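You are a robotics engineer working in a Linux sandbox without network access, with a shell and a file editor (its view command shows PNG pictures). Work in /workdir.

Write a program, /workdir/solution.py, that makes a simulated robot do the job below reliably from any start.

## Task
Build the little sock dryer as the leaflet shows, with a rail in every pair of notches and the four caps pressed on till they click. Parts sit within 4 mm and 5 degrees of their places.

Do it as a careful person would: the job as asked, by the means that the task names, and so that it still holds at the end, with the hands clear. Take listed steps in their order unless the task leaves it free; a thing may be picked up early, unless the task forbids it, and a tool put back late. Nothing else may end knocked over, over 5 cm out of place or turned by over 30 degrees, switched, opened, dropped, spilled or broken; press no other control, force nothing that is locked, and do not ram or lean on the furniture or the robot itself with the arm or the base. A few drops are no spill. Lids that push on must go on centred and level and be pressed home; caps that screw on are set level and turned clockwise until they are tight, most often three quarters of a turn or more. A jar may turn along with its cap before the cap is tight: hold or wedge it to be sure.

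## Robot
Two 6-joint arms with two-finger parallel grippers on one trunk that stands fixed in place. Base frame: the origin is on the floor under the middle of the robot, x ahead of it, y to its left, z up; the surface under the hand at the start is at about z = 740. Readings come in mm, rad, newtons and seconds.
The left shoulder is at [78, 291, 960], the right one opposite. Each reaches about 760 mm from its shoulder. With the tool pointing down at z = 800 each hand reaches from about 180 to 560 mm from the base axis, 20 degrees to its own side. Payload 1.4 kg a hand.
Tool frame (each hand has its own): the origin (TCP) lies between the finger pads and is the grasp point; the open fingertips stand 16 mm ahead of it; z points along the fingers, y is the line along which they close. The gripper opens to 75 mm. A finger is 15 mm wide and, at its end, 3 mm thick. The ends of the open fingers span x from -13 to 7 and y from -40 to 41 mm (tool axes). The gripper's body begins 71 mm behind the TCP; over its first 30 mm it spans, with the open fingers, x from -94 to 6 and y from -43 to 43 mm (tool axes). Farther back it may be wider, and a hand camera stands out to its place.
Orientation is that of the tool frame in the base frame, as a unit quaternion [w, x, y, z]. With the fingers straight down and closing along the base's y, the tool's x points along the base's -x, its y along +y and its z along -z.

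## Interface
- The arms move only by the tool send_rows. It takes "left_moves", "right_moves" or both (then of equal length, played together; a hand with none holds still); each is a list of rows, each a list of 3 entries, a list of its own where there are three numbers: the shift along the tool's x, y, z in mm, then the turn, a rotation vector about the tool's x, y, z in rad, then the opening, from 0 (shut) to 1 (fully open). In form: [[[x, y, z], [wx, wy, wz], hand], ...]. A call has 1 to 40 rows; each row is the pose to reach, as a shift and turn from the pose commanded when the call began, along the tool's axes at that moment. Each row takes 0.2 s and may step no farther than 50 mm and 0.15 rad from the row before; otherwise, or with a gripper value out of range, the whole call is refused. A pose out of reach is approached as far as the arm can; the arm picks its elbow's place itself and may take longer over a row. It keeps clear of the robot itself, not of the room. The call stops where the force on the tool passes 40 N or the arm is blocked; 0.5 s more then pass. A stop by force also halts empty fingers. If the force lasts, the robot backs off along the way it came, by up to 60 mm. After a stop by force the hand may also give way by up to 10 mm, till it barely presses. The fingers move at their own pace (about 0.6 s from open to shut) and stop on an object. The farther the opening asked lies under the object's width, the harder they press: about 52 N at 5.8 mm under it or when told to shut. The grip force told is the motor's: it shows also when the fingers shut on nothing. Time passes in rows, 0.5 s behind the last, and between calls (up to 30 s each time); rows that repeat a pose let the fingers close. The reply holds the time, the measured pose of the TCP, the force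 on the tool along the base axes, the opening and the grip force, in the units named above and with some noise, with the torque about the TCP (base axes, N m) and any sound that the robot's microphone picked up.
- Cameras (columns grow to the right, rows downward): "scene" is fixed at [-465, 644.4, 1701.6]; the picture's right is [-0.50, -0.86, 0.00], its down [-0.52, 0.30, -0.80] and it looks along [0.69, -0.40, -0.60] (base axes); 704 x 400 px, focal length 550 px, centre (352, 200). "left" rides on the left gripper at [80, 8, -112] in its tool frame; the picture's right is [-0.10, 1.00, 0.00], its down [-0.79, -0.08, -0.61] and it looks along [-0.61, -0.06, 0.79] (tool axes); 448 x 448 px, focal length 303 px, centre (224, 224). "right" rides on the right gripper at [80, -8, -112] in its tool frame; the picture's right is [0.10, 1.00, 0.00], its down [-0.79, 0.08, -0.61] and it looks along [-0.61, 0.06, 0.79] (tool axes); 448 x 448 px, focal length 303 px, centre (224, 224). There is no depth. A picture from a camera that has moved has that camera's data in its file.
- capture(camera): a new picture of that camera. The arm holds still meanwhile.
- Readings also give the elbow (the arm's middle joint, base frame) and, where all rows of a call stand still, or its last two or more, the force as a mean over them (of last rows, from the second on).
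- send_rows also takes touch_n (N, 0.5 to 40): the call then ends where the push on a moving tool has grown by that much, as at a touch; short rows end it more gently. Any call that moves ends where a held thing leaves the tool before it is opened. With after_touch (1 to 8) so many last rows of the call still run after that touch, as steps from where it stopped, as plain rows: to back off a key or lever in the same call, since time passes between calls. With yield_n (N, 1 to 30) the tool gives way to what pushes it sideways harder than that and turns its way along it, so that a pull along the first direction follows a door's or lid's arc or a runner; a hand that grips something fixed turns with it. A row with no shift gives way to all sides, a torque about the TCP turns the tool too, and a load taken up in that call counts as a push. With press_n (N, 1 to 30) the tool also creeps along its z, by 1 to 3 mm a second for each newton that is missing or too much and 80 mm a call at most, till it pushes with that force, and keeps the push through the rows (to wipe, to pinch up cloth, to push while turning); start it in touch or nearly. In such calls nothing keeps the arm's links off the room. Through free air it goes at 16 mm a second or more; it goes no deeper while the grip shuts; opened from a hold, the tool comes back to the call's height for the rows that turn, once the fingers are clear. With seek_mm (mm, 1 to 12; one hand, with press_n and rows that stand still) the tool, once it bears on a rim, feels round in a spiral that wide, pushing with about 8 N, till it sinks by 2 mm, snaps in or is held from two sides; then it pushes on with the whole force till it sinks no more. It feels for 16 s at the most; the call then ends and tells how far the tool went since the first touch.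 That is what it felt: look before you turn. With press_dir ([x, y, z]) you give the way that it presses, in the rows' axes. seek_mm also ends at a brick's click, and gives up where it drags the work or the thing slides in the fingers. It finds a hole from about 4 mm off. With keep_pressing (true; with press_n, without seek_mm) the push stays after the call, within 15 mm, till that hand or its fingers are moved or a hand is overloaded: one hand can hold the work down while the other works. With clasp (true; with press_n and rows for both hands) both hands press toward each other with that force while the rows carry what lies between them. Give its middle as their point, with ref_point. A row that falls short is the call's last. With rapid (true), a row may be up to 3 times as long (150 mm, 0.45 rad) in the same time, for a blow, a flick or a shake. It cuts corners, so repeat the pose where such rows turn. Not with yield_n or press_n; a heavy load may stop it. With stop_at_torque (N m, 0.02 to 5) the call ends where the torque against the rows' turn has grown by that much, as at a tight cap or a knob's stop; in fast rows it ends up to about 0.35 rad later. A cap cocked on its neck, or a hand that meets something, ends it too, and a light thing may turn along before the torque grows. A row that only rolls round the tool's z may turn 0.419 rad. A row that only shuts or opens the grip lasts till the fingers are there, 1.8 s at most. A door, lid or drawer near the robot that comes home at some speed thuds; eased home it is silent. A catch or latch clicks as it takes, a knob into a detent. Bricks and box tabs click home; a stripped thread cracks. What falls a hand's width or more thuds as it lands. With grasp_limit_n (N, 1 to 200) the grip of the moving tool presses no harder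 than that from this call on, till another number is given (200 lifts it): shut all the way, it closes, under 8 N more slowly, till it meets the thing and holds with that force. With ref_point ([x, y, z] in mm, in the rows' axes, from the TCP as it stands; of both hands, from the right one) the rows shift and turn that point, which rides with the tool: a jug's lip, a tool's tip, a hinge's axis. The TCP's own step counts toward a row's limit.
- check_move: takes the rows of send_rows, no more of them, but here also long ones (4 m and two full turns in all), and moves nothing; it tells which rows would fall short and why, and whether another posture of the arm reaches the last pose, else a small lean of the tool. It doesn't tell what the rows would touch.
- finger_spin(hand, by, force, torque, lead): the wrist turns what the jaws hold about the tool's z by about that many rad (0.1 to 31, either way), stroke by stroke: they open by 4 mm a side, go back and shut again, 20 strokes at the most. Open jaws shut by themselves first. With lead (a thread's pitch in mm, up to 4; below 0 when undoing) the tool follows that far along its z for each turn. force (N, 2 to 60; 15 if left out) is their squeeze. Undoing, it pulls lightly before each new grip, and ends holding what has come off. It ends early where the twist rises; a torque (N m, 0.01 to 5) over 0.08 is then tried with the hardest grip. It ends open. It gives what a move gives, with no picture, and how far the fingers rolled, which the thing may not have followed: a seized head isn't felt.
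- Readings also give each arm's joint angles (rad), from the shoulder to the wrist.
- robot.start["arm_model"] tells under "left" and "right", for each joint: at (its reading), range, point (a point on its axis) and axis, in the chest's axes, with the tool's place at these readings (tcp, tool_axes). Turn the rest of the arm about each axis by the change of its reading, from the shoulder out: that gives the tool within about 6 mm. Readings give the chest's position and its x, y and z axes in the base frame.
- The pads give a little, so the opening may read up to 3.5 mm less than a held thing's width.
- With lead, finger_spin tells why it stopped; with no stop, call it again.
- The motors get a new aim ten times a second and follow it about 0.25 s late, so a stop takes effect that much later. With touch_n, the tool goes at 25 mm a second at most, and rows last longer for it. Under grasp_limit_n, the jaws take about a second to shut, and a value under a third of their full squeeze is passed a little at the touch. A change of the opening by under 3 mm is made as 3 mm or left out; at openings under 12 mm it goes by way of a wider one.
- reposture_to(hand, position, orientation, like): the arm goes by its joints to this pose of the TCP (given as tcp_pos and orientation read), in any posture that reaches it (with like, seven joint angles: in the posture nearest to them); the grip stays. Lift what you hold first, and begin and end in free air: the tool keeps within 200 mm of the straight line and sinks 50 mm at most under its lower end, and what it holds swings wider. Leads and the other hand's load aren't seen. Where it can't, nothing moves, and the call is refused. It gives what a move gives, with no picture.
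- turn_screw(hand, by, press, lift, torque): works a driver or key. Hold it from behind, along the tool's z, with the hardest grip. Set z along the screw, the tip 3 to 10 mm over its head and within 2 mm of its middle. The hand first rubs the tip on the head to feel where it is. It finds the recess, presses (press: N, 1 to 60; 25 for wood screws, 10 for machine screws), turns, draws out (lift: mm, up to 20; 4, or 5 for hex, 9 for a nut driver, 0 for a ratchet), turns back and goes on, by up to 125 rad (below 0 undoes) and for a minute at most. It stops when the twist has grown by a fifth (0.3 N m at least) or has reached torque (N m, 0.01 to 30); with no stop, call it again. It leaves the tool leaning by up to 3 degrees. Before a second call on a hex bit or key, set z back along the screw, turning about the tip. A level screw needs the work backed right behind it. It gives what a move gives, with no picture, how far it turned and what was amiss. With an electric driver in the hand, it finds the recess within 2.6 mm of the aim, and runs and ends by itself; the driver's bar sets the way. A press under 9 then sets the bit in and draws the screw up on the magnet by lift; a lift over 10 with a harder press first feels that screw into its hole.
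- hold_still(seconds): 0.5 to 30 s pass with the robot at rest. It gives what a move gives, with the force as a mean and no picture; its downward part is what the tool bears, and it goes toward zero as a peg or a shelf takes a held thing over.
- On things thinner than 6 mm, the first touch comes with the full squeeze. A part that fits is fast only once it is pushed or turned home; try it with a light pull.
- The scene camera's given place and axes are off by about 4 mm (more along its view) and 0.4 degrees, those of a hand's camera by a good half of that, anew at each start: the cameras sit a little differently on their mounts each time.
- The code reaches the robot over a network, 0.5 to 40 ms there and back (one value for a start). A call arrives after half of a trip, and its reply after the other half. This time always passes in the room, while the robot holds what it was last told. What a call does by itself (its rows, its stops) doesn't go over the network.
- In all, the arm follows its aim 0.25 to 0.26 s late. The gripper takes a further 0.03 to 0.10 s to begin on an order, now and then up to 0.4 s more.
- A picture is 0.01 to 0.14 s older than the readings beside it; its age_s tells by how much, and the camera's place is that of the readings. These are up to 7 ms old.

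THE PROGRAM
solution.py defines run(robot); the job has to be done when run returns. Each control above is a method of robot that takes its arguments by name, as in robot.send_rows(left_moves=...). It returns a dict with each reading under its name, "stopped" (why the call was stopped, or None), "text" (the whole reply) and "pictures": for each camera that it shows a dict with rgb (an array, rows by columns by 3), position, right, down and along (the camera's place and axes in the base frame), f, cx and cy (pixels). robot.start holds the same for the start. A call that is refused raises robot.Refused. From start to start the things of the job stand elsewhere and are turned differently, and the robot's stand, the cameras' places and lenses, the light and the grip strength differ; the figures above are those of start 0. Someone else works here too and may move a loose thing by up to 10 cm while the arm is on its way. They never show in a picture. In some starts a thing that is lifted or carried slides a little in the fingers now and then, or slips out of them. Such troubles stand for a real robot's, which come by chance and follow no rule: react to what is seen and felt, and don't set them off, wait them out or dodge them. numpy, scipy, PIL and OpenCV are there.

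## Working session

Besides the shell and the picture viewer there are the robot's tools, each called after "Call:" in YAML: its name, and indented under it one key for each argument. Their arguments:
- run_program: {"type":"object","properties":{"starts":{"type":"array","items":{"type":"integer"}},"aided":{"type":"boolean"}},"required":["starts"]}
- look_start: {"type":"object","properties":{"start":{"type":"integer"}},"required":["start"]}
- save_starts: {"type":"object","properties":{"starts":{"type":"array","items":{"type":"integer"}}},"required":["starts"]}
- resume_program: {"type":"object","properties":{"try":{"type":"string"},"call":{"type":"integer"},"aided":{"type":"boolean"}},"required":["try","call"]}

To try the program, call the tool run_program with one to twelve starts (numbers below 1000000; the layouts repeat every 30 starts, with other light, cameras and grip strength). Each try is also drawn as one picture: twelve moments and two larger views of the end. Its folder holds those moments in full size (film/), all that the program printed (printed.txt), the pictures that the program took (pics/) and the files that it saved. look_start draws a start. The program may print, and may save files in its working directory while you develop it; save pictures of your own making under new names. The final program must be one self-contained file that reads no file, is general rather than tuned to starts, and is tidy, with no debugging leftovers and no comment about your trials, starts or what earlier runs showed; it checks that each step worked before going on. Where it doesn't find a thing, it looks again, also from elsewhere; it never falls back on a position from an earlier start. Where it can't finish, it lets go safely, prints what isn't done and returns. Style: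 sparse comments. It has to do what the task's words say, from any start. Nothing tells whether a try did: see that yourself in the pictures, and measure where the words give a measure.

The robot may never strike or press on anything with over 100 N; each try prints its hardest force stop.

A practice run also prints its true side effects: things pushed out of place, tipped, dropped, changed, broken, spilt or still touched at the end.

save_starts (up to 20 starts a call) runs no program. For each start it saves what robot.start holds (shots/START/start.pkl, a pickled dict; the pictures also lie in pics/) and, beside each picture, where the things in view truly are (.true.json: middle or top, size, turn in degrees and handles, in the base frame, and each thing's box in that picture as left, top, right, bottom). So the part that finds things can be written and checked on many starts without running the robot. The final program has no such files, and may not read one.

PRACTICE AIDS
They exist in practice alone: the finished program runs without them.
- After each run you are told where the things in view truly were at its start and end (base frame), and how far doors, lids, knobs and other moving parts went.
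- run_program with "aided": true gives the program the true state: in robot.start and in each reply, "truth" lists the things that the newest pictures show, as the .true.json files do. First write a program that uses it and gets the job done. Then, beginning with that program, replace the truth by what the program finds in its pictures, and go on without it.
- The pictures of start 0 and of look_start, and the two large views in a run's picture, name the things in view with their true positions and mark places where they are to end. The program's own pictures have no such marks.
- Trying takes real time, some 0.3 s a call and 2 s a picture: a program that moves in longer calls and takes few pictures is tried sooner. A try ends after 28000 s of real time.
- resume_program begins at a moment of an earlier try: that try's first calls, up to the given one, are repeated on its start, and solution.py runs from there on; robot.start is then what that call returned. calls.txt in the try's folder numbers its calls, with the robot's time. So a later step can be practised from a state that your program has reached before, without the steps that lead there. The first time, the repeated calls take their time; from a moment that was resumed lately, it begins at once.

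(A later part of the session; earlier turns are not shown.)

```bash
cd /workdir && cat src/g_plan.py src/h_find.py
```

```text
# ---------------------------------------------------------------- grips, seats and plans

def degrees(first, last, step):
    return np.arange(first, last + step / 2, step) * DEG


def pinch(point, closing, pitches, depths):
    """Tool poses that close along the y of the frame closing and have a point so deep between the pads."""
    return np.array([shift(*point) @ closing @ rot(1, pitch) @ DOWN @ rot(2, flip) @ shift(2.5, 0, -depth)
                     for pitch in pitches for depth in depths for flip in (0, PI)])


class Grips:
    """The ways to hold one kind of part, and the turns (twins) that leave the part as it is."""

    def __init__(self, kind, twins, families):
        rows = [(tool, width, width + room, cost + extra)
                for tools, width, rooms, cost in families for tool in tools for room, extra in zip(rooms, (0, 3))]
        tools, width, opening, cost = map(np.array, zip(*rows))
        space, first = Space("left", SHAPES[kind].blocks), len(ROBOT_BLOCKS)
        keep = np.flatnonzero(space.finger_distance(tools, width + 1, first) > -0.3)
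        for back in (0, 8, 20, 40):
            poses = tools[keep] @ shift(z=-back)
            body = np.min([space.distance(c, poses, first) for c in space.clusters[2:5]], 0)
            keep = keep[(space.finger_distance(poses, opening[keep], first) > 0.7) & (body > 12)]
        standoff, left = np.zeros(len(tools)), keep
        for back in range(24, 73, 8):
            standoff[left] = back
            left = left[space.finger_distance(tools[left] @ shift(z=-back), width[left], first) < 13]
        keep = np.setdiff1d(keep, left)
        self.tools, self.width, self.opening, self.cost, self.standoff = (a[keep] for a in (tools, width, opening, cost, standoff))
        self.twins = twins


def arm_grips(kind):
    level, across, along = np.eye(4), rot(0, PI / 2), rot(2, PI / 2)
    spots = {"wide": (57, 78, 98), "narrow": (54, 64)}[kind]
    teeth = {"wide": ((77.5, 26.2), (104.2, 9.6)), "narrow": ((69.2, 9.6),)}[kind]
    families = [(pinch((x, 0, z), level, degrees(-90, 90, 6), (8,)), 12, (18, 9), x / 40 + z / 10) for x in spots for z in (10, 17)]
    families += [(pinch((x, 0, 13), across, degrees(0, 350, 10), (5, 10)), 26, (16, 8), 1 + x / 40) for x in spots]
    families += [(pinch((x, 0, z), along, degrees(-130, 130, 6.5), (8, 12)), width, (4.6,), 9 + z / 10)
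                 for x, width in teeth for z in (19, 22, 25)]
    return Grips(kind, rot(2, np.array([0, PI])), families)


def all_grips():
    level, rolls = np.eye(4), degrees(0, 345, 15)
    upright = [(pinch((0, 0, z), level, degrees(0, 170, 10), (depth,)), 16 if z < 115 else 13 if z < 215 else 10, (24,), cost + depth / 6)
               for z, cost in ((90, 1), (135, 0), (165, 0), (198, 0), (232, 1), (242, 2)) for depth in (2, 11)]
    rail = [(pinch((x, 0, 0), level, degrees(-48, 48, 12), (depth,))[::2], 8, (16,), x / 25 + depth / 6)
            for x in (0, 40, 80) for depth in (6, 12)]
    cap = [(pinch((0, 0, z), level, degrees(0, 150, 10), (depth,)), 2 * CAP_RADIUS, (16, 7), cost)
           for z, depth, cost in ((11, 7, 0), (11, 10, 0.5), (13, 10, 1.5), (8, 10, 1.5), (10, 12.5, 2.5))]
    base = [(pinch((x, 0, 9.1), level, degrees(-45, 45, 15), (10,)), 12, (20,), abs(x) / 20) for x in (-60, 0, 60)]
    base += [(pinch((x, y, 33), rot(2, turn), degrees(-45, 45, 15), (10,)), 24.7, (16,), 6)
             for x in (-FOOT_X, FOOT_X) for y in (-SOCKET_Y, SOCKET_Y) for turn in degrees(0, 160, 20)]
    return {"upright": Grips("upright", rot(2, rolls), upright), "cap": Grips("cap", rot(2, rolls), cap),
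            "rail": Grips("rail", np.concatenate([rot(0, rolls), rot(0, rolls) @ rot(2, PI)]), rail),
            "base": Grips("base", level[None], base), "wide": arm_grips("wide"), "narrow": arm_grips("narrow")}


GRIPS = all_grips()
LYING = rot(1, PI / 2)
RESTS = {"base": [np.eye(4)], "rail": [shift(z=6.3)], "upright": [shift(-125, 0, 8) @ rot(1, PI / 2 + 0.004)],
         "cap": [np.eye(4), shift(-9.5, 0, CAP_RADIUS) @ LYING, shift(z=CAP_HEIGHT) @ rot(1, PI)]}
RESTS["wide"] = RESTS["narrow"] = [np.eye(4), shift(0, 13, 11.4) @ rot(0, PI / 2), shift(z=ARM_HEIGHT) @ rot(0, PI)]
RELAY_RESTS = {kind: rests[:2] for kind, rests in RESTS.items()}
RELAY_RESTS["cap"] += [shift(z=11.3) @ rot(1, pitch * DEG) @ shift(z=-9.5) for pitch in (15, 110)]


class Seat:
    """Where a part belongs: its key points meet points of the parts in one or two other seats, coming down their z.
    Gates are the heights over the seat at which it has to be lined up to get on."""

    def __init__(self, kind, supports, keys, gates, force, above=None):
        self.kind, self.supports, self.keys = kind, supports, np.array(keys, float)
        self.gates, self.force, self.above = gates, force, above or gates[0] + 26
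        self.part = None

    @property
    def holders(self):
        return [(seat.part, point) for seat, point in self.supports]

    def points(self, height):
        return np.array([apply(holder.pose, np.add(point, (0, 0, height))) for holder, point in self.holders])

    def pose(self, height=0.0):
        points, pose = self.points(height), self.holders[0][0].pose.copy()
        if len(points) == 2:
            x = unit(points[1] - points[0])
            y = unit(np.cross(pose[:3, 2] + self.holders[1][0].pose[:3, 2], x))
            pose[:3, :3] = np.c_[x, y, np.cross(x, y)]
        pose[:3, 3] = points.mean(0) - pose[:3, :3] @ self.keys.mean(0)
        return pose

    def offsets(self, part):
        return apply(inv(self.pose()) @ part.pose, self.keys) - self.keys

    def height(self, part):
        return self.offsets(part)[:, 2].mean()

    def top(self, part):
        return self.offsets(part)[:, 2].max()

    def entered(self, part):
        """Whether a part is past the first gate."""
        upright = self.kind == "rail" or part.pose[2, 2] > 0.97
        return upright and (norm(self.offsets(part)[:, :2]) < 5.5).all() and -7 < self.top(part) < self.gates[0] - 3

    def holds(self, part):
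        return self.entered(part) and (part.clicked if self.kind == "cap" else self.top(part) < 5)


class Spot:
    """A place on the table or the board where a part can be put down."""
    above, force, holders = 35.0, 0.0, ()

    def __init__(self, kind, pose):
        self.kind, self.final = kind, pose

    def pose(self, height=0.0):
        return shift(z=height) @ self.final

    def height(self, part):
        return part.middle[2] - apply(self.final, part.shape.middle)[2]


def rate(space, kind, pose, carried, force=0.0, some=None):
    """Cost of each twin and grip to take or leave a part at a pose and hold it at the poses carried; inf where it fails."""
    grips = GRIPS[kind]
    shape = len(grips.twins), len(grips.tools)
    t, g = np.nonzero(np.ones(shape, bool) if some is None else np.broadcast_to(some, shape))
    tools, cost = grips.twins[t] @ grips.tools[g], np.zeros(len(t))
    stages = [(pose, back, grips.opening) for back in (0, 1, 0.4)] + [(at, 0, grips.width) for at in carried[::-1]]
    for solid in (False, True):
        for k, (at, back, gap) in enumerate(stages):
            if not len(t):
                break
            q = ik(space.hand, at @ tools @ shift(z=-back * grips.standoff[g]), 0.06)
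            good = reachable(q)
            if solid:
                fingers, rest, _ = space.clearances(q, gap[g]).T
                good = (fingers > 0.5) & (rest > 5)
                limit = np.minimum(q - LOWEST, HIGHEST - q).min(1)
                cost = cost + (0.5 * np.maximum(4 - fingers, 0) + 0.25 * np.maximum(18 - rest, 0) + 6 * np.maximum(0.25 - limit, 0)
                               + 3 * np.maximum(-0.65 - q[:, 2], 0) + 0.4 * q[:, 4] ** 2) * 3 / len(stages)
                if k == 0:
                    cost += force / 25 * (jacobian(space.hand, q)[:, 2] ** 2 / STIFFNESS).sum(1)
            t, g, tools, cost = t[good], g[good], tools[good], cost[good]
    out = np.full(shape, np.inf)
    out[t, g] = cost
    return out


def lift_of(part):
    return 52.0 if part.kind == "upright" and part.pose[2, 2] > 0.9 else 30.0


class Move:
    """One pick and place by one hand."""

    def __init__(self, hand, part, seat, taking, leaving):
        grips = GRIPS[part.kind]
        costs = taking.min(0) + leaving.min(0) + grips.cost + part.shunned
        self.hand, self.part, self.seat, self.index = hand, part, seat, costs.argmin()
        self.cost = costs[self.index]
        self.from_twin, self.to_twin = (grips.twins[c[:, self.index].argmin()] for c in (taking, leaving))
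        self.grip, self.width = grips.tools[self.index], grips.width[self.index]
        self.opening, self.standoff = grips.opening[self.index], grips.standoff[self.index]
        self.origin = part.pose

    def shun(self):
        """Makes this grip and those like it less welcome."""
        tools = GRIPS[self.part.kind].tools
        apart = norm(untwist(inv(self.grip) @ tools) * (1, 1, 1, 50, 50, 50))
        self.part.shunned = self.part.shunned + 1 + 4 * np.exp(-(apart / 20) ** 2)


def cheapest(moves):
    return min((m for m in moves if m.cost < np.inf), key=lambda m: m.cost, default=None)


class Planner:
    RELAY_COST = 9.0

    def __init__(self, world):
        self.world = world

    def spaces(self, part):
        blocks = self.world.blocks([part])
        return {hand: Space(hand, blocks + arm_blocks(other, PARKED[other], 75.0), horizon=18.0) for hand, other in OTHER.items()}

    def takings(self, part, spaces):
        return {hand: rate(spaces[hand], part.kind, part.pose, [shift(z=lift_of(part)) @ part.pose]) for hand in HANDS}

    @staticmethod
    def leaving(space, seat, taking=None):
        some = None if taking is None else np.isfinite(taking).any(0)
        heights = np.linspace(0, seat.above, int(seat.above / 45) + 2)[1:]
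        return rate(space, seat.kind, seat.pose(), [seat.pose(h) for h in heights], seat.force, some)

    def direct(self, parts, seat):
        moves = []
        for part in parts:
            spaces = self.spaces(part)
            for hand, taking in self.takings(part, spaces).items():
                moves.append(Move(hand, part, seat, taking, self.leaving(spaces[hand], seat, taking)))
        return cheapest(moves)

    def regrip(self, part, seat):
        """The move that takes hold of a part that has entered its seat but is not home."""
        moves = []
        for hand, space in self.spaces(part).items():
            costs = rate(space, part.kind, part.pose, [shift(z=12) @ part.pose, seat.pose()], 2 * seat.force)
            moves.append(Move(hand, part, seat, costs, costs))
        return cheapest(moves)

    def spots(self, part, count, rests, room=14.0):
        """Free places, at random, for a part."""
        world, shape = self.world, part.shape
        places = np.c_[RNG.uniform((200, -450), (620, 500), (count, 2)), np.full(count, TABLE)]
        poses = shift_by(places) @ rot(2, RNG.uniform(-PI, PI, count)) @ np.array(rests)[RNG.integers(len(rests), size=count)]
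        poses = poses[world.on_table(apply(poses, shape.balls[:, :3]), 18).all(1)]
        on_board = apply(inv(world.board.pose) @ poses, shape.balls[:, :3])
        raised = (np.abs(on_board[..., :2] - (0, 95)) < (145, 110)).all((1, 2))
        poses = shift(z=BOARD_TOP * raised) @ poses
        others = world.blocks([part, world.board], table=False) + moved(world.board.pose, world.board.shape.blocks[1:])
        plate = moved(world.board.pose, world.board.shape.blocks[:1])
        apart = [Space("left", blocks, horizon=room + 1).distance(Cluster(6, shape.balls), poses) > room for blocks in (others, plate)]
        return [Spot(part.kind, pose) for pose in poses[apart[0] & (apart[1] | raised)]]

    def relay(self, part, seat, tries):
        """The first of two moves that bring a part to its seat by way of the table."""
        spaces = self.spaces(part)
        takings = {hand: t for hand, t in self.takings(part, spaces).items() if np.isfinite(t).any()}
        leavings = {hand: self.leaving(spaces[hand], seat) for hand in HANDS}
        moves = []
        for spot in self.spots(part, 30 * tries, RELAY_RESTS[part.kind])[:tries]:
            first = cheapest(Move(hand, part, spot, t, self.leaving(spaces[hand], spot, t)) for hand, t in takings.items())
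            if first:
                then = cheapest(Move(hand, part, seat, self.leaving(spaces[hand], spot, t), t) for hand, t in leavings.items())
                first.cost += self.RELAY_COST + (then.cost if then else 200 + 20 * (1 - spot.final[2, 2]))
                moves.append(first)
        return cheapest(moves)

    def way_out(self, move):
        """A move that puts down the part of a move that failed, with the grip as it is."""
        part, grips = move.part, GRIPS[move.part.kind]
        space, only = self.spaces(part)[move.hand], np.arange(len(grips.tools)) == move.index
        held = np.where(only, 0, np.inf)[None]
        spots = self.spots(part, 6000, RELAY_RESTS[part.kind])[:200] + [Spot(part.kind, move.origin)] * (part.kind == "rail")
        if out := cheapest(Move(move.hand, part, spot, held, self.leaving(space, spot, held)) for spot in spots):
            out.seat.final = out.seat.final @ out.to_twin @ inv(move.to_twin)
            out.to_twin = move.to_twin
        return out

    def plan(self, parts, seat):
        if seat.entered(parts[0]):
            return self.regrip(parts[0], seat)
        best = self.direct(parts, seat)
        for tries in (60, 200):
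            if best is None or best.cost > (16 if tries == 60 else 200):
                nearest = sorted(parts, key=lambda p: p.shunned.sum())[:2]
                best = cheapest([m for m in [best] + [self.relay(p, seat, tries) for p in nearest] if m])
        return best

    def building_site(self):
        """The move that slides the base to where both hands work best, or None if it stands well enough."""
        world, base = self.world, self.world.base
        builder, helper = (min(HANDS, key=lambda hand: norm(ROOT[hand] - p.middle)) for p in (world.board, world.tray))

        def awkwardness(pose):
            feet = apply(pose, [(-FOOT_X, 0, 0), (FOOT_X, 0, 0)])[:, :2] - ROOT[builder][:2]
            askew = np.abs(unit(feet) @ pose[:2, 0])
            return (((np.maximum(norm(feet) + 130 * askew ** 2 - 450, 0) + np.maximum(380 - norm(feet), 0)) / 60) ** 2).sum() + (
                max(norm(pose[:2, 3] - ROOT[helper][:2]) - 440, 0) / 40) ** 2

        spaces, balls, now = self.spaces(base), Cluster(6, base.shape.balls), awkwardness(base.pose)
        around = Space("left", world.blocks([base], table=False), horizon=12.0)
        least, moves = around.distance(balls, base.pose[None])[0] - 0.5, []
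        for spot in sorted(self.spots(base, 20000, RESTS["base"]), key=lambda s: awkwardness(s.final)):
            if len(moves) >= 20 or awkwardness(spot.final) > now - 1:
                break
            way = between(base.pose, spot.final, 12)
            if abs(untwist(inv(way[0]) @ way[-1])[5]) < 100 * DEG and around.distance(balls, way).min() > least:
                for hand, space in spaces.items():
                    taking = rate(space, "base", base.pose, way[3::3])
                    move = Move(hand, base, spot, taking, rate(space, "base", spot.final, [], 0, np.isfinite(taking)))
                    move.cost = 0.1 * move.cost + awkwardness(spot.final)
                    moves += [move] * int(move.cost < np.inf)
        return cheapest(moves)


def leaflet(base):
    """The seats, step by step."""
    def arms(kind):
        keys = [(-SOCKET_Y, 0, 0), (SOCKET_Y, 0, 0)]
        gates = [z - SHOULDER[kind] for z in (UPRIGHT_LENGTH, SHOULDER["narrow"]) if z > SHOULDER[kind]]
        return [Seat(kind, [(s, (0, 0, SHOULDER[kind])) for s in pair], keys, gates, 3) for pair in (sockets[:2], sockets[2:])]

    def rails(pair):
        tops = UPRIGHT_LENGTH - SHOULDER[pair[0].kind]
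        return [Seat("rail", [(s, (x, 0, NOTCH_FLOOR + 4)) for s in pair], [(-FOOT_X, 0, 0), (FOOT_X, 0, 0)],
                     [ARM_HEIGHT - NOTCH_FLOOR], 3, tops + 20 if x == 0 else None) for x in NOTCHES[pair[0].kind]]

    footing = Seat("base", [], [(0, 0, 0)], [0], 0)
    footing.part = base
    sockets = [Seat("upright", [(footing, (x, y, SOCKET_FLOOR))], [(0, 0, 0)], [SOCKET_TOP - SOCKET_FLOOR], 8)
               for x in (-FOOT_X, FOOT_X) for y in (-SOCKET_Y, SOCKET_Y)]
    wide, narrow = arms("wide"), arms("narrow")
    caps = [Seat("cap", [(s, (0, 0, UPRIGHT_LENGTH - CAP_DEPTH))], [(0, 0, 0)], [CAP_DEPTH], 28) for s in sockets]
    return [sockets, wide, rails(wide), narrow, caps, rails(narrow)]
# ---------------------------------------------------------------- finding things in pictures

STOCK = {"board": [("upright", shift(x, 0, BOARD_TOP)) for x in BOARD_UPRIGHTS]
         + [(kind, shift(0, y, BOARD_TOP)) for kind, rows in BOARD_ARMS.items() for y in rows],
         "tray": [("rail", shift(0, y, TRAY_RAIL_Z)) for y in TRAY_RAILS], "base": []}
HALO = {"base": 14, "board": 12, "tray": 12, "upright": 8, "rail": 7, "wide": 15, "narrow": 15, "cap": 9}


class Probes:
    """Pairs of points, in and beside a resting thing, that should differ in colour."""

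    def __init__(self, kind, rest):
        self.kind, self.rest = kind, rest
        around, pairs = rot(2, degrees(0, 315, 45))[:, :3, 0], []
        for name, pose in [(kind, rest)] + [piece for piece in STOCK.get(kind, []) if piece[0] != "upright"]:
            shape = SHAPES[name]
            depths = [(shape.balls[:, :3] @ s.normals.T - s.offsets).max(1) for s in shape.solids]
            colours = np.array([s.colour for s in shape.solids])[np.argmin(depths, 0)]
            inside = np.repeat(apply(pose, shape.balls[:, :3]), len(around), 0)
            outside = inside + ((shape.balls[:, 3, None, None] + HALO[name]) * around).reshape(-1, 3)
            apart = Space("left", moved(pose, shape.blocks)).distance(Cluster(6, [0, 0, 0, 0]), shift_by(outside), len(ROBOT_BLOCKS))
            pairs.append(np.c_[inside, outside, np.repeat(colours, len(around))][apart > HALO[name] - 2.5])
        pairs = np.vstack(pairs)
        pairs = np.vstack([RNG.permutation(pairs[pairs[:, 6] == colour])[:40] for colour in (BLUE, WHITE, WOOD)])
        self.inside, self.outside, self.colour = pairs[:, :3], pairs[:, 3:6], pairs[:, 6].astype(int)
        self.main = self.colour.min()
        self.centre = apply(rest, SHAPES[kind].middle)


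PROBES = {kind: [Probes(kind, rest) for rest in RESTS.get(kind, [np.eye(4)])] for kind in HALO}


class Clues:
    """The colours of a view, where it shows the table and none of the known things."""

    def __init__(self, view, scene):
        self.view = view
        v, u = np.mgrid[0.5:view.rgb.shape[0]:2, 0.5:view.rgb.shape[1]:2]
        points = view.ground(np.c_[u.ravel(), v.ravel()], TABLE)
        self.points = apply(inv(view.pose), points).reshape(u.shape + (3,))
        self.open = (self.points[..., 2] > 30) & (norm(points[:, :2] - (400, 100)) < 800).reshape(u.shape)
        self.cover(view.screens + scene)

    def cover(self, scene):
        view = self.view
        self.open[self.open] = ~Lens(view.pose, view.f, view.centre).hidden(self.points[self.open], scene)
        self.free = cv2.erode(cv2.resize(self.open.astype(np.float32), view.rgb.shape[1::-1]), np.ones((5, 5)), borderValue=0)
        self.images = {blur: np.dstack([view.blurred(blur)[..., :3], self.free]) for blur in (0.8, 1.5, 2.5)}

    def marks(self, colour):
        """Pixels that stand out in a colour."""
        layer = self.view.blurred(0.8)[..., colour]
        return np.argwhere((layer > 0.5) & (layer - self.view.blurred(6)[..., colour] > 0.2) & (self.free > 0.5))[:, ::-1]

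    def likeness(self, probes, places, blur):
        places, pair = inv(self.view.pose) @ places, np.arange(len(probes.colour))
        a, b = (sample(self.images[blur], self.view.pixels(apply(places, p))) for p in (probes.inside, probes.outside))
        own, beside = a[:, pair, probes.colour], b[:, pair, probes.colour]
        return (a[..., 3] * (np.clip(own - beside, -0.3, 1) * b[..., 3] - 0.4 * np.clip(0.7 - own, 0, 1))).mean(1)


def hunt(probes, clues, allowed, count=5000):
    """The likeliest pose of a resting thing among the clues, and how well it stands out."""
    seeds = []
    for clue in clues:
        marks = clue.marks(probes.main)
        if len(marks):
            anchors = RNG.choice(probes.inside[probes.colour == probes.main], 4 * len(marks))
            points = clue.view.ground(np.tile(marks, (4, 1)), TABLE + anchors[:, 2])
            seeds.append(np.c_[points, anchors][allowed(points)])
    if not sum(map(len, seeds)):
        return None, 0.0
    seeds = RNG.choice(np.vstack(seeds), count)
    places = shift_by(seeds[:, :3]) @ rot(2, RNG.uniform(-PI, PI, count)) @ shift_by(-seeds[:, 3:])
    size, loose = max(SHAPES[probes.kind].size, 40), probes.kind not in STOCK
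    for spread, blur in ((14, 2.5), (9, 2.5), (6, 2.5), (4, 1.5), (2.5, 1.5), (1.5, 0.8), (0, 0.8)):
        scores = sum(clue.likeness(probes, places, blur) for clue in clues)
        tops = apply(places, probes.inside)[..., 2] - TABLE - probes.inside[:, 2]
        scores -= 0.02 * np.maximum(-tops.min(1), 0) + 0.002 * np.abs(tops).max(1) + ~allowed(apply(places, probes.centre))
        best = np.argsort(-scores)[:int(3 * spread) + 1]
        places, score = places[best], scores[best[0]]
        steps = RNG.normal(size=(1200, 6)) * spread * np.array([1, 1, 0.4 * loose, 0, 0.4 * loose / size, 1 / size])
        steps[:len(places)] = 0
        places = np.resize(places, (1200, 4, 4)) @ shift_by(probes.centre) @ twist(steps) @ shift_by(-probes.centre)
    return places[0] @ probes.rest, score


def hollowness(view, pose, scene):
    """How much the darkness of a cap's two ends, as far as they face a camera, speaks for its pose."""
    pose, score = inv(view.pose) @ pose, 0.0
    for z, outward in ((0, -1), (CAP_HEIGHT, 1)):
        points = apply(pose, np.vstack([ring(r, z, count=12) for r in (2, 4, 7.3)]))
        facing = -outward * pose[:3, 2] @ unit(points.mean(0))
        if facing > 0.2 and view.framed(points).all() and view.hidden(points, scene).mean() < 0.25:
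            blue = sample(view.rgb, view.pixels(points)[None])[0, :, 2]
            dark = 1 - blue[:24].mean() / (np.median(blue[24:]) + 1)
            score += min(2 * facing, 1) * (np.clip(dark - 0.2, -0.2, 0.25) if z == 0 else -np.clip(dark - 0.15, 0, 0.3))
    return score


def turn_cap(guess, views, scene):
    """A cap's outline hardly tells how it rests, so all ways are tried: pose, share and length matched."""
    shape, tried = SHAPES["cap"], []
    middle = shift_by(apply(guess, shape.middle))
    ways = [(middle @ turn @ shift_by(-shape.middle), (1.5, 1.5, 0.1), 0) for turn in (np.eye(4), rot(1, PI))]
    ways += [(middle @ rot(2, yaw) @ LYING @ shift_by(-shape.middle), (18, 1.5, 0.1), 0) for yaw in degrees(0, 320, 40)]
    for pose, turns, doubt in ways + [(guess @ flip, (12, 12, 0.1), 0.2) for flip in (np.eye(4), RESTS["cap"][2])]:
        pose = fit(shape, pose, spread_about(shape.middle, 2.5, turns), views, scene, 300)[0]
        singly = [fit(shape, pose, spread_about(shape.middle, 0.8, 0.1), [view], scene, 60) for view in views]
        length = sum(f[2] for f in singly)
        share = length / (sum(f[2] / f[1] for f in singly if f[1]) + 1e-9)
        dark = sum(hollowness(view, f[0], scene) for view, f in zip(views, singly))
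        tried.append((share + length / 1500 + 0.6 * dark - doubt, pose, share, length))
    dbg("cap ways", np.array([t[0] for t in tried]) * 100)
    return max(tried, key=lambda t: t[0])[1:]


def table_edge(clues, sample_at, across):
    """How near to the robot the table is seen to come."""
    xs = np.arange(150.0, 500, 5)
    points = np.stack(np.broadcast_arrays(xs[:, None], np.linspace(*across, 60), TABLE), -1)
    votes = np.zeros((2, len(xs)))
    for clue in clues:
        logs = np.log(cv2.GaussianBlur(clue.view.rgb.astype(np.float32), (0, 0), 1.5) + 8)
        image = np.dstack([logs - logs.mean(2, keepdims=True), clue.free])
        own, all_over = (sample(image, clue.view.pixels(apply(inv(clue.view.pose), p))) for p in (sample_at[None], points))
        own = own[own[..., 3] > 0.9]
        if len(own) > 8:
            seen = all_over[..., 3] > 0.9
            votes += (seen & (norm(all_over[..., :3] - np.median(own[:, :3], 0)) < 0.07)).sum(1), seen.sum(1)
    dbg("edge", np.round(votes[0] / (votes[1] + 1), 1)[::2])
    off = np.flatnonzero(votes[0] < 0.6 * votes[1] + 3)
    return xs[off[off < np.argmax(votes[0])].max(initial=0)] + 8
```

```bash
cd /workdir && cat src/i_work.py
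```

```text
# ---------------------------------------------------------------- skills

def pad_spread(local, along, across, pitch, cant):
    """Doubt about a held part: it may slide and pitch between the pads, but hardly move across them."""
    about = adjoint(inv(local))
    return about @ spread_about((0, 0, 6), (along, across, along), (cant, pitch, cant)) @ about.T


def flat_spread(part, shifts, turn, rise=0.05, tilt=0.01):
    """Doubt about a part that may have slid on the table."""
    about = adjoint(inv(part.pose) @ shift_by(part.middle))
    return about @ spread_about((0, 0, 0), (shifts, shifts, rise), (tilt, tilt, turn)) @ about.T


def misfit_slopes(part, seat):
    """Slopes of how far a part's key points lie from its holders' axes."""
    def point_slopes(thing, point):
        pose, slopes = thing.locate()
        return np.diag([1, 1, 0.6]) @ pose[:3, :3] @ np.c_[np.eye(3), np.cross(point, np.eye(3))] @ slopes
    rise = (0, 0, seat.height(part))
    rows = [point_slopes(part, key) - point_slopes(holder, np.add(point, rise)) for key, (holder, point) in zip(seat.keys, seat.holders)]
    return np.vstack(rows) / np.sqrt(len(rows))


def doubt(slopes, cov):
    return np.sqrt(np.trace(slopes @ cov @ slopes.T))


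class Hands:
    """Moving about, looking, picking and placing."""

    def __init__(self, world):
        self.world, self.arms, self.estimate = world, world.arms, world.estimate

    def other(self, arm):
        return self.arms[OTHER[arm.hand]]

    def free_arms(self):
        return [arm for arm in self.arms.values() if arm.load is None]

    def space(self, arm, without=(), also=(), gap=None):
        other, load = self.other(arm), arm.load
        blocks = self.world.blocks([load, *without]) + arm_blocks(other.hand, other.posture, other.gap) + list(also)
        balls = load and Cluster(6, np.c_[apply(load.local, load.shape.balls[:, :3]), load.shape.balls[:, 3]])
        return Space(arm.hand, blocks, arm.gap if gap is None else gap, balls)

    def travel(self, arm, posture, make_way=True, opening=None):
        if not reachable(posture):
            raise Trouble(f"the {arm.hand} arm cannot reach its goal")
        if opening is not None and self.space(arm).clearances(arm.posture, opening)[0, 0] > 12:
            arm.set_opening(opening)
        space = self.space(arm)
        if make_way and not self.parked(self.other(arm)):
            other = self.other(arm)
            line = np.linspace(arm.posture, posture, 12)
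            if Space(arm.hand, arm_blocks(other.hand, other.posture, other.gap), 75.0, space.load, 80.0).clearance(line).min() < 60:
                try:
                    self.park(other)
                except Trouble:
                    self.park(arm)
                    self.park(other)
                space = self.space(arm)
        path = space.path(arm.posture, posture)
        if path is None:
            raise Trouble(f"no free way for the {arm.hand} arm")
        dbg("travel", arm.hand, len(path), "clear %.0f" % space.clearance(space.paced(path)).min())
        arm.follow(arm.motors([path[0], *space.paced(path)])[1:], hold=2)
        if opening is not None:
            arm.set_opening(opening)

    def parked(self, arm):
        return np.abs(arm.q - PARKED[arm.hand]).max() < 0.2

    def park(self, arm):
        if not self.parked(arm):
            self.travel(arm, PARKED[arm.hand], False)

    def viewpoints(self, arm, target, near, far, also=(), count=5000):
        """Free postures in which the camera has a point well in view."""
        rise = np.arcsin(RNG.uniform(0.05, 1, count))
        aim = rot(2, RNG.uniform(-PI, PI, count)) @ rot(1, PI / 2 + rise) @ rot(2, RNG.uniform(-PI, PI, count))
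        cameras = shift_by(target) @ aim @ shift(z=-RNG.uniform(near, far, count)) @ rot(0, -12 * DEG)
        q = ik(arm.hand, cameras @ inv(arm.mount), 0.12)
        q = q[reachable(q)]
        return q[self.space(arm, also=also, gap=75.0).clearance(q) > 28] if len(q) else q

    def worth(self, arm, posture, slopes, parts):
        """The doubt that would be left after a picture from a posture."""
        world, guess = self.world, copy.deepcopy(self.estimate)
        q = posture - arm.bias(arm.q)
        camera = arm.locate_camera(q)
        lens = Lens(camera[0], arm.f, arm.centre, world.screens(arm, q), world.bare_table())
        guess.fade(arm.leftover, 0, 0.003 ** 2 * np.eye(6))
        evidence = []
        for part, outline in zip(parts, lens.outlines([(p.pose, p.shape) for p in parts], world.scene(), 70)):
            if outline.length > 30:
                pose, part_slopes = relative(camera, part.locate())
                evidence.append((part_slopes, *outline.information(pose, np.where(outline.silhouette & ~outline.pale, 0.5, 0.15))))
        if evidence:
            guess.absorb(*stacked(evidence)[:2])
        return doubt(slopes, guess.cov)

    def look(self, arm, part, spread):
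        """Takes a picture; if a part is not where it should be, seeks it there within a spread."""
        view = self.world.observe(arm)
        if part.missed:
            part.loosen(spread)
            self.world.observe(arm, view, [p for p in self.world.parts if p is not part])

    def watch(self, arm, part, seat, also=(), stay=True):
        """Brings an arm to where it sees best how a part lies to its seat."""
        slopes, parts = misfit_slopes(part, seat), [part] + [holder for holder, _ in seat.holders]
        target = seat.points(seat.height(part)).mean(0)
        size = 130 + 1.1 * np.ptp(seat.keys[:, 0])
        postures = list(self.viewpoints(arm, target, size, size + 170, also)[:16])
        if stay and self.space(arm, also=also).clearance(arm.posture)[0] > 20:
            postures.append(arm.posture)
        costs = [self.worth(arm, q, slopes, parts) + Space.stride(arm.posture, q) / 12000 for q in postures]
        for k in np.argsort(costs)[:3]:
            try:
                if np.abs(postures[k] - arm.posture).max() > 0.01:
                    self.travel(arm, postures[k], False, 75.0)
                dbg("watch expects %.2f of" % costs[k], len(costs))
                return
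            except Trouble:
                continue

    def doubt(self, part, seat):
        return doubt(misfit_slopes(part, seat), self.estimate.cov)

    def measure(self, arm, part, seat, also, wanted=0.5):
        """Looks until it is known well enough how a held part lies to its seat."""
        base, slid, confirmed = self.world.base, pad_spread(part.local, 5, 0.3, 6, 0.5), False
        for look in range(5):
            if look:
                self.watch(self.other(arm), part, seat, also, look == 1)
            self.look(self.other(arm) if look else arm, part, slid)
            confirmed |= any((p.match or 0) > self.world.GOOD_MATCH and p.seen > 100 for p, _ in seat.holders)
            dbg("doubt %.2f" % self.doubt(part, seat), "misfit", seat.misfit(part))
            if base.missed and base.seen > 300 and not confirmed:
                raise BaseMoved("the base was moved")
            if look and confirmed and self.doubt(part, seat) < wanted * (1 + 0.6 * look):
                return
        if self.doubt(part, seat) > 2.5:
            raise Trouble(f"the {part.kind} cannot be seen over its place")

    def examine(self, part, seat, first):
        """Finds how a part that nobody holds lies in or near its seat; False if it is not seen there."""
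        arms, base, misses = [first, self.other(first)], self.world.base, 0
        part.put(base, inv(base.pose) @ seat.pose(), spread_about((0, 0, 0), (2.5, 2.5, 4), (1.5, 1.8, 1)))
        for look in range(6):
            arm = arms[look % 2]
            if look > 1:
                self.watch(arm, part, seat, stay=False)
            self.world.observe(arm)
            misses += part.missed
            dbg("examine %.2f" % self.doubt(part, seat), seat.misfit(part), seat.offsets(part)[:, 2])
            if misses == 3:
                break
            if look and self.doubt(part, seat) < 0.8 + 0.15 * look:
                return True
        return False

    # -- taking

    def take(self, move):
        arm, part = self.arms[move.hand], move.part

        def tool(back=0.0):
            return part.pose @ move.from_twin @ move.grip @ shift(z=-back)

        self.travel(arm, ik(arm.hand, tool(move.standoff + 12)), opening=move.opening)
        self.world.observe(arm)
        if part.missed:
            part.sure = False
            raise (BaseMoved if part is self.world.base else Trouble)(f"the {part.kind} is not where it was")
        within = np.clip((move.opening - move.width) / 4.5, 1.0, 2.3)
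        weights = np.diag([1, 1, 0.7, 30, 30, 30])
        arm.glide(tool(move.standoff - 6))
        arm.settle(tool(move.standoff - 6), weights, within, 4)
        arm.glide(tool(), 5.0)
        arm.settle(tool(), weights, within, 3)
        dbg("take at", pose_error(arm.pose, tool()) * [1, 1, 1, 57, 57, 57])
        slip = untwist(inv(arm.pose) @ tool()) * (1, 0, 1, 0, 1, 0)
        arm.set_opening(0.0)
        dbg("gap", arm.gap, move.width)
        if not -4.5 < arm.gap - move.width < 2.5:
            part.sure = False
            arm.set_opening(move.opening)
            arm.glide(arm.pose @ shift(z=-move.standoff))
            raise Trouble(f"the {part.kind} was not gripped")
        local = twist(slip) @ inv(move.to_twin @ move.grip)
        part.put(arm, local, pad_spread(local, 1.3, 0.5, 1.3, 0.6))
        arm.load = part

    def lift(self, arm, height):
        arm.glide(shift(z=height) @ arm.pose, 6.0)

    # -- leaving

    def holding(self, move, height):
        """The tool pose that holds the part at a height over its seat."""
        return move.seat.pose(height) @ inv(move.part.local)

    def push(self, move, height, force, pace=4.0):
        """Aims the part at a height over its seat and bears down on it; False if the arm gave up."""
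        arm, seat = self.arms[move.hand], move.seat
        give = arm.give(seat.points(height).mean(0), -force * seat.pose()[:3, 2])
        try:
            arm.glide(self.holding(move, height), pace, give)
        except Stopped:
            if arm.gap < move.width - 5:
                raise
            return False
        dbg("push to %.1f F %.0f" % (height, force), seat.misfit(move.part), "f", arm.force)
        return True

    def lower(self, move, height, stride):
        """Guides the part down to a height over its seat, pushing a little where it sticks."""
        part, seat, force = move.part, move.seat, 0.0
        limit = min(seat.force, 8)
        for _ in range(30):
            now = seat.height(part)
            if seat.top(part) < height + 1.5:
                return True
            if not self.push(move, max(now - (stride if force == 0 else 5), height - 1), force):
                break
            if now - seat.height(part) > 1.5:
                force = max(force - 1, 0) * (now - seat.height(part) < 6)
            elif force >= limit:
                break
            else:
                force = min(1.5 * force + 2, limit)
        return False

    def swept(self, move):
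        """The room that the arm takes up while it seats a part and draws back."""
        heights = np.linspace(0, move.seat.gates[0] + 12, 3)
        tools = [self.holding(move, h) for h in heights] + [self.holding(move, 0) @ shift(z=-move.standoff - 20)]
        return [b for q in ik(move.hand, np.array(tools)) if reachable(q) for b in arm_blocks(move.hand, q, move.opening)]

    def bring(self, move):
        arm, part, seat = self.arms[move.hand], move.part, move.seat
        self.travel(arm, ik(arm.hand, self.holding(move, seat.above)))
        if seat.height(part) > seat.gates[0] + 22:
            arm.glide(self.holding(move, seat.gates[0] + 16))
        part.loosen(pad_spread(part.local, 0.7, 0.1, 0.7, 0.1))

    def pass_gate(self, move, gate):
        arm, part, seat = self.arms[move.hand], move.part, move.seat
        for attempt in range(8):
            if not gate + 3 < seat.height(part) < gate + 24:
                arm.glide(self.holding(move, gate + 9), 6.0)
            self.measure(arm, part, seat, self.swept(move))
            hover = shift(*RNG.normal(size=2) * 0.3 * max(attempt - 2, 0)) @ self.holding(move, gate + 5)
            arm.glide(hover, 4.0)
            left = arm.settle(hover, lever_weights(hover, apply(part.pose, seat.keys), 0.3, 35), 0.8, 8)
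            dbg("settle %.2f" % left, seat.misfit(part))
            if self.lower(move, gate - 7.5, 12):
                return
            dbg("STUCK", gate)
            arm.glide(self.holding(move, gate + 10))
            self.jostled(move)
        raise Trouble(f"the {part.kind} does not go in")

    def insert(self, move):
        part, seat = move.part, move.seat
        for gate in seat.gates:
            if seat.top(part) > gate - 3:
                self.pass_gate(move, gate)
        if part.kind == "cap":
            for force in (8, 11, 14, 17, 20, 24, 28):
                if part.clicked or not self.push(move, min(seat.height(part), 2) - 1, force):
                    break
        else:
            self.lower(move, -0.5, 16)
        self.jostled(move)
        self.release(move)

    def put_down(self, move):
        arm, part = self.arms[move.hand], move.part
        self.travel(arm, ik(arm.hand, self.holding(move, move.seat.above)))
        self.look(arm, part, pad_spread(part.local, 5, 0.3, 6, 0.5))
        arm.glide(self.holding(move, 9))
        arm.settle(self.holding(move, 6), np.diag([0.4, 0.4, 1, 30, 30, 30]), 2.0, 3)
        for _ in range(3):
            if move.seat.height(part) > 0.5:
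                arm.glide(self.holding(move, -2), 3.0)
        dbg("put down", move.seat.height(part))
        self.release(move)
        part.sure = False

    def jostled(self, move):
        base = self.world.base
        base.loosen(flat_spread(base, 1.0, 0.4))
        move.part.loosen(pad_spread(move.part.local, 1.0, 0.15, 1.0, 0.3))
        for holder, _ in move.seat.holders:
            if holder.kind == "upright":
                holder.loosen(spread_about((0, 0, 15), 0.1, 0.3))

    def release(self, move):
        arm, part = self.arms[move.hand], move.part
        arm.follow([arm.q], np.zeros(6))
        arm.set_opening(move.opening)
        arm.load = None
        part.attach(self.world.base if move.seat.holders else None)
        part.loosen(spread_about(part.shape.middle, 1.0, 0.8))
        arm.glide(arm.pose @ shift(z=-move.standoff - 8), 6.0)

    def slide(self, move):
        arm, base = self.arms[move.hand], move.part
        self.take(move)
        try:
            way = ik(arm.hand, shift(z=1) @ between(base.pose, move.seat.final, 40) @ inv(base.local))
            if reachable(way).all():
                arm.follow(arm.motors(way)[1:])
        finally:
            dbg("slid", untwist(inv(move.seat.final) @ base.pose) * [1, 1, 1, 57, 57, 57])
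            flat = shift(*base.pose[:2, 3], TABLE) @ rot(2, heading(base.pose))
            self.release(move)
            base.put(None, flat, 0)
            base.loosen(flat_spread(base, 5, 2.5))
```

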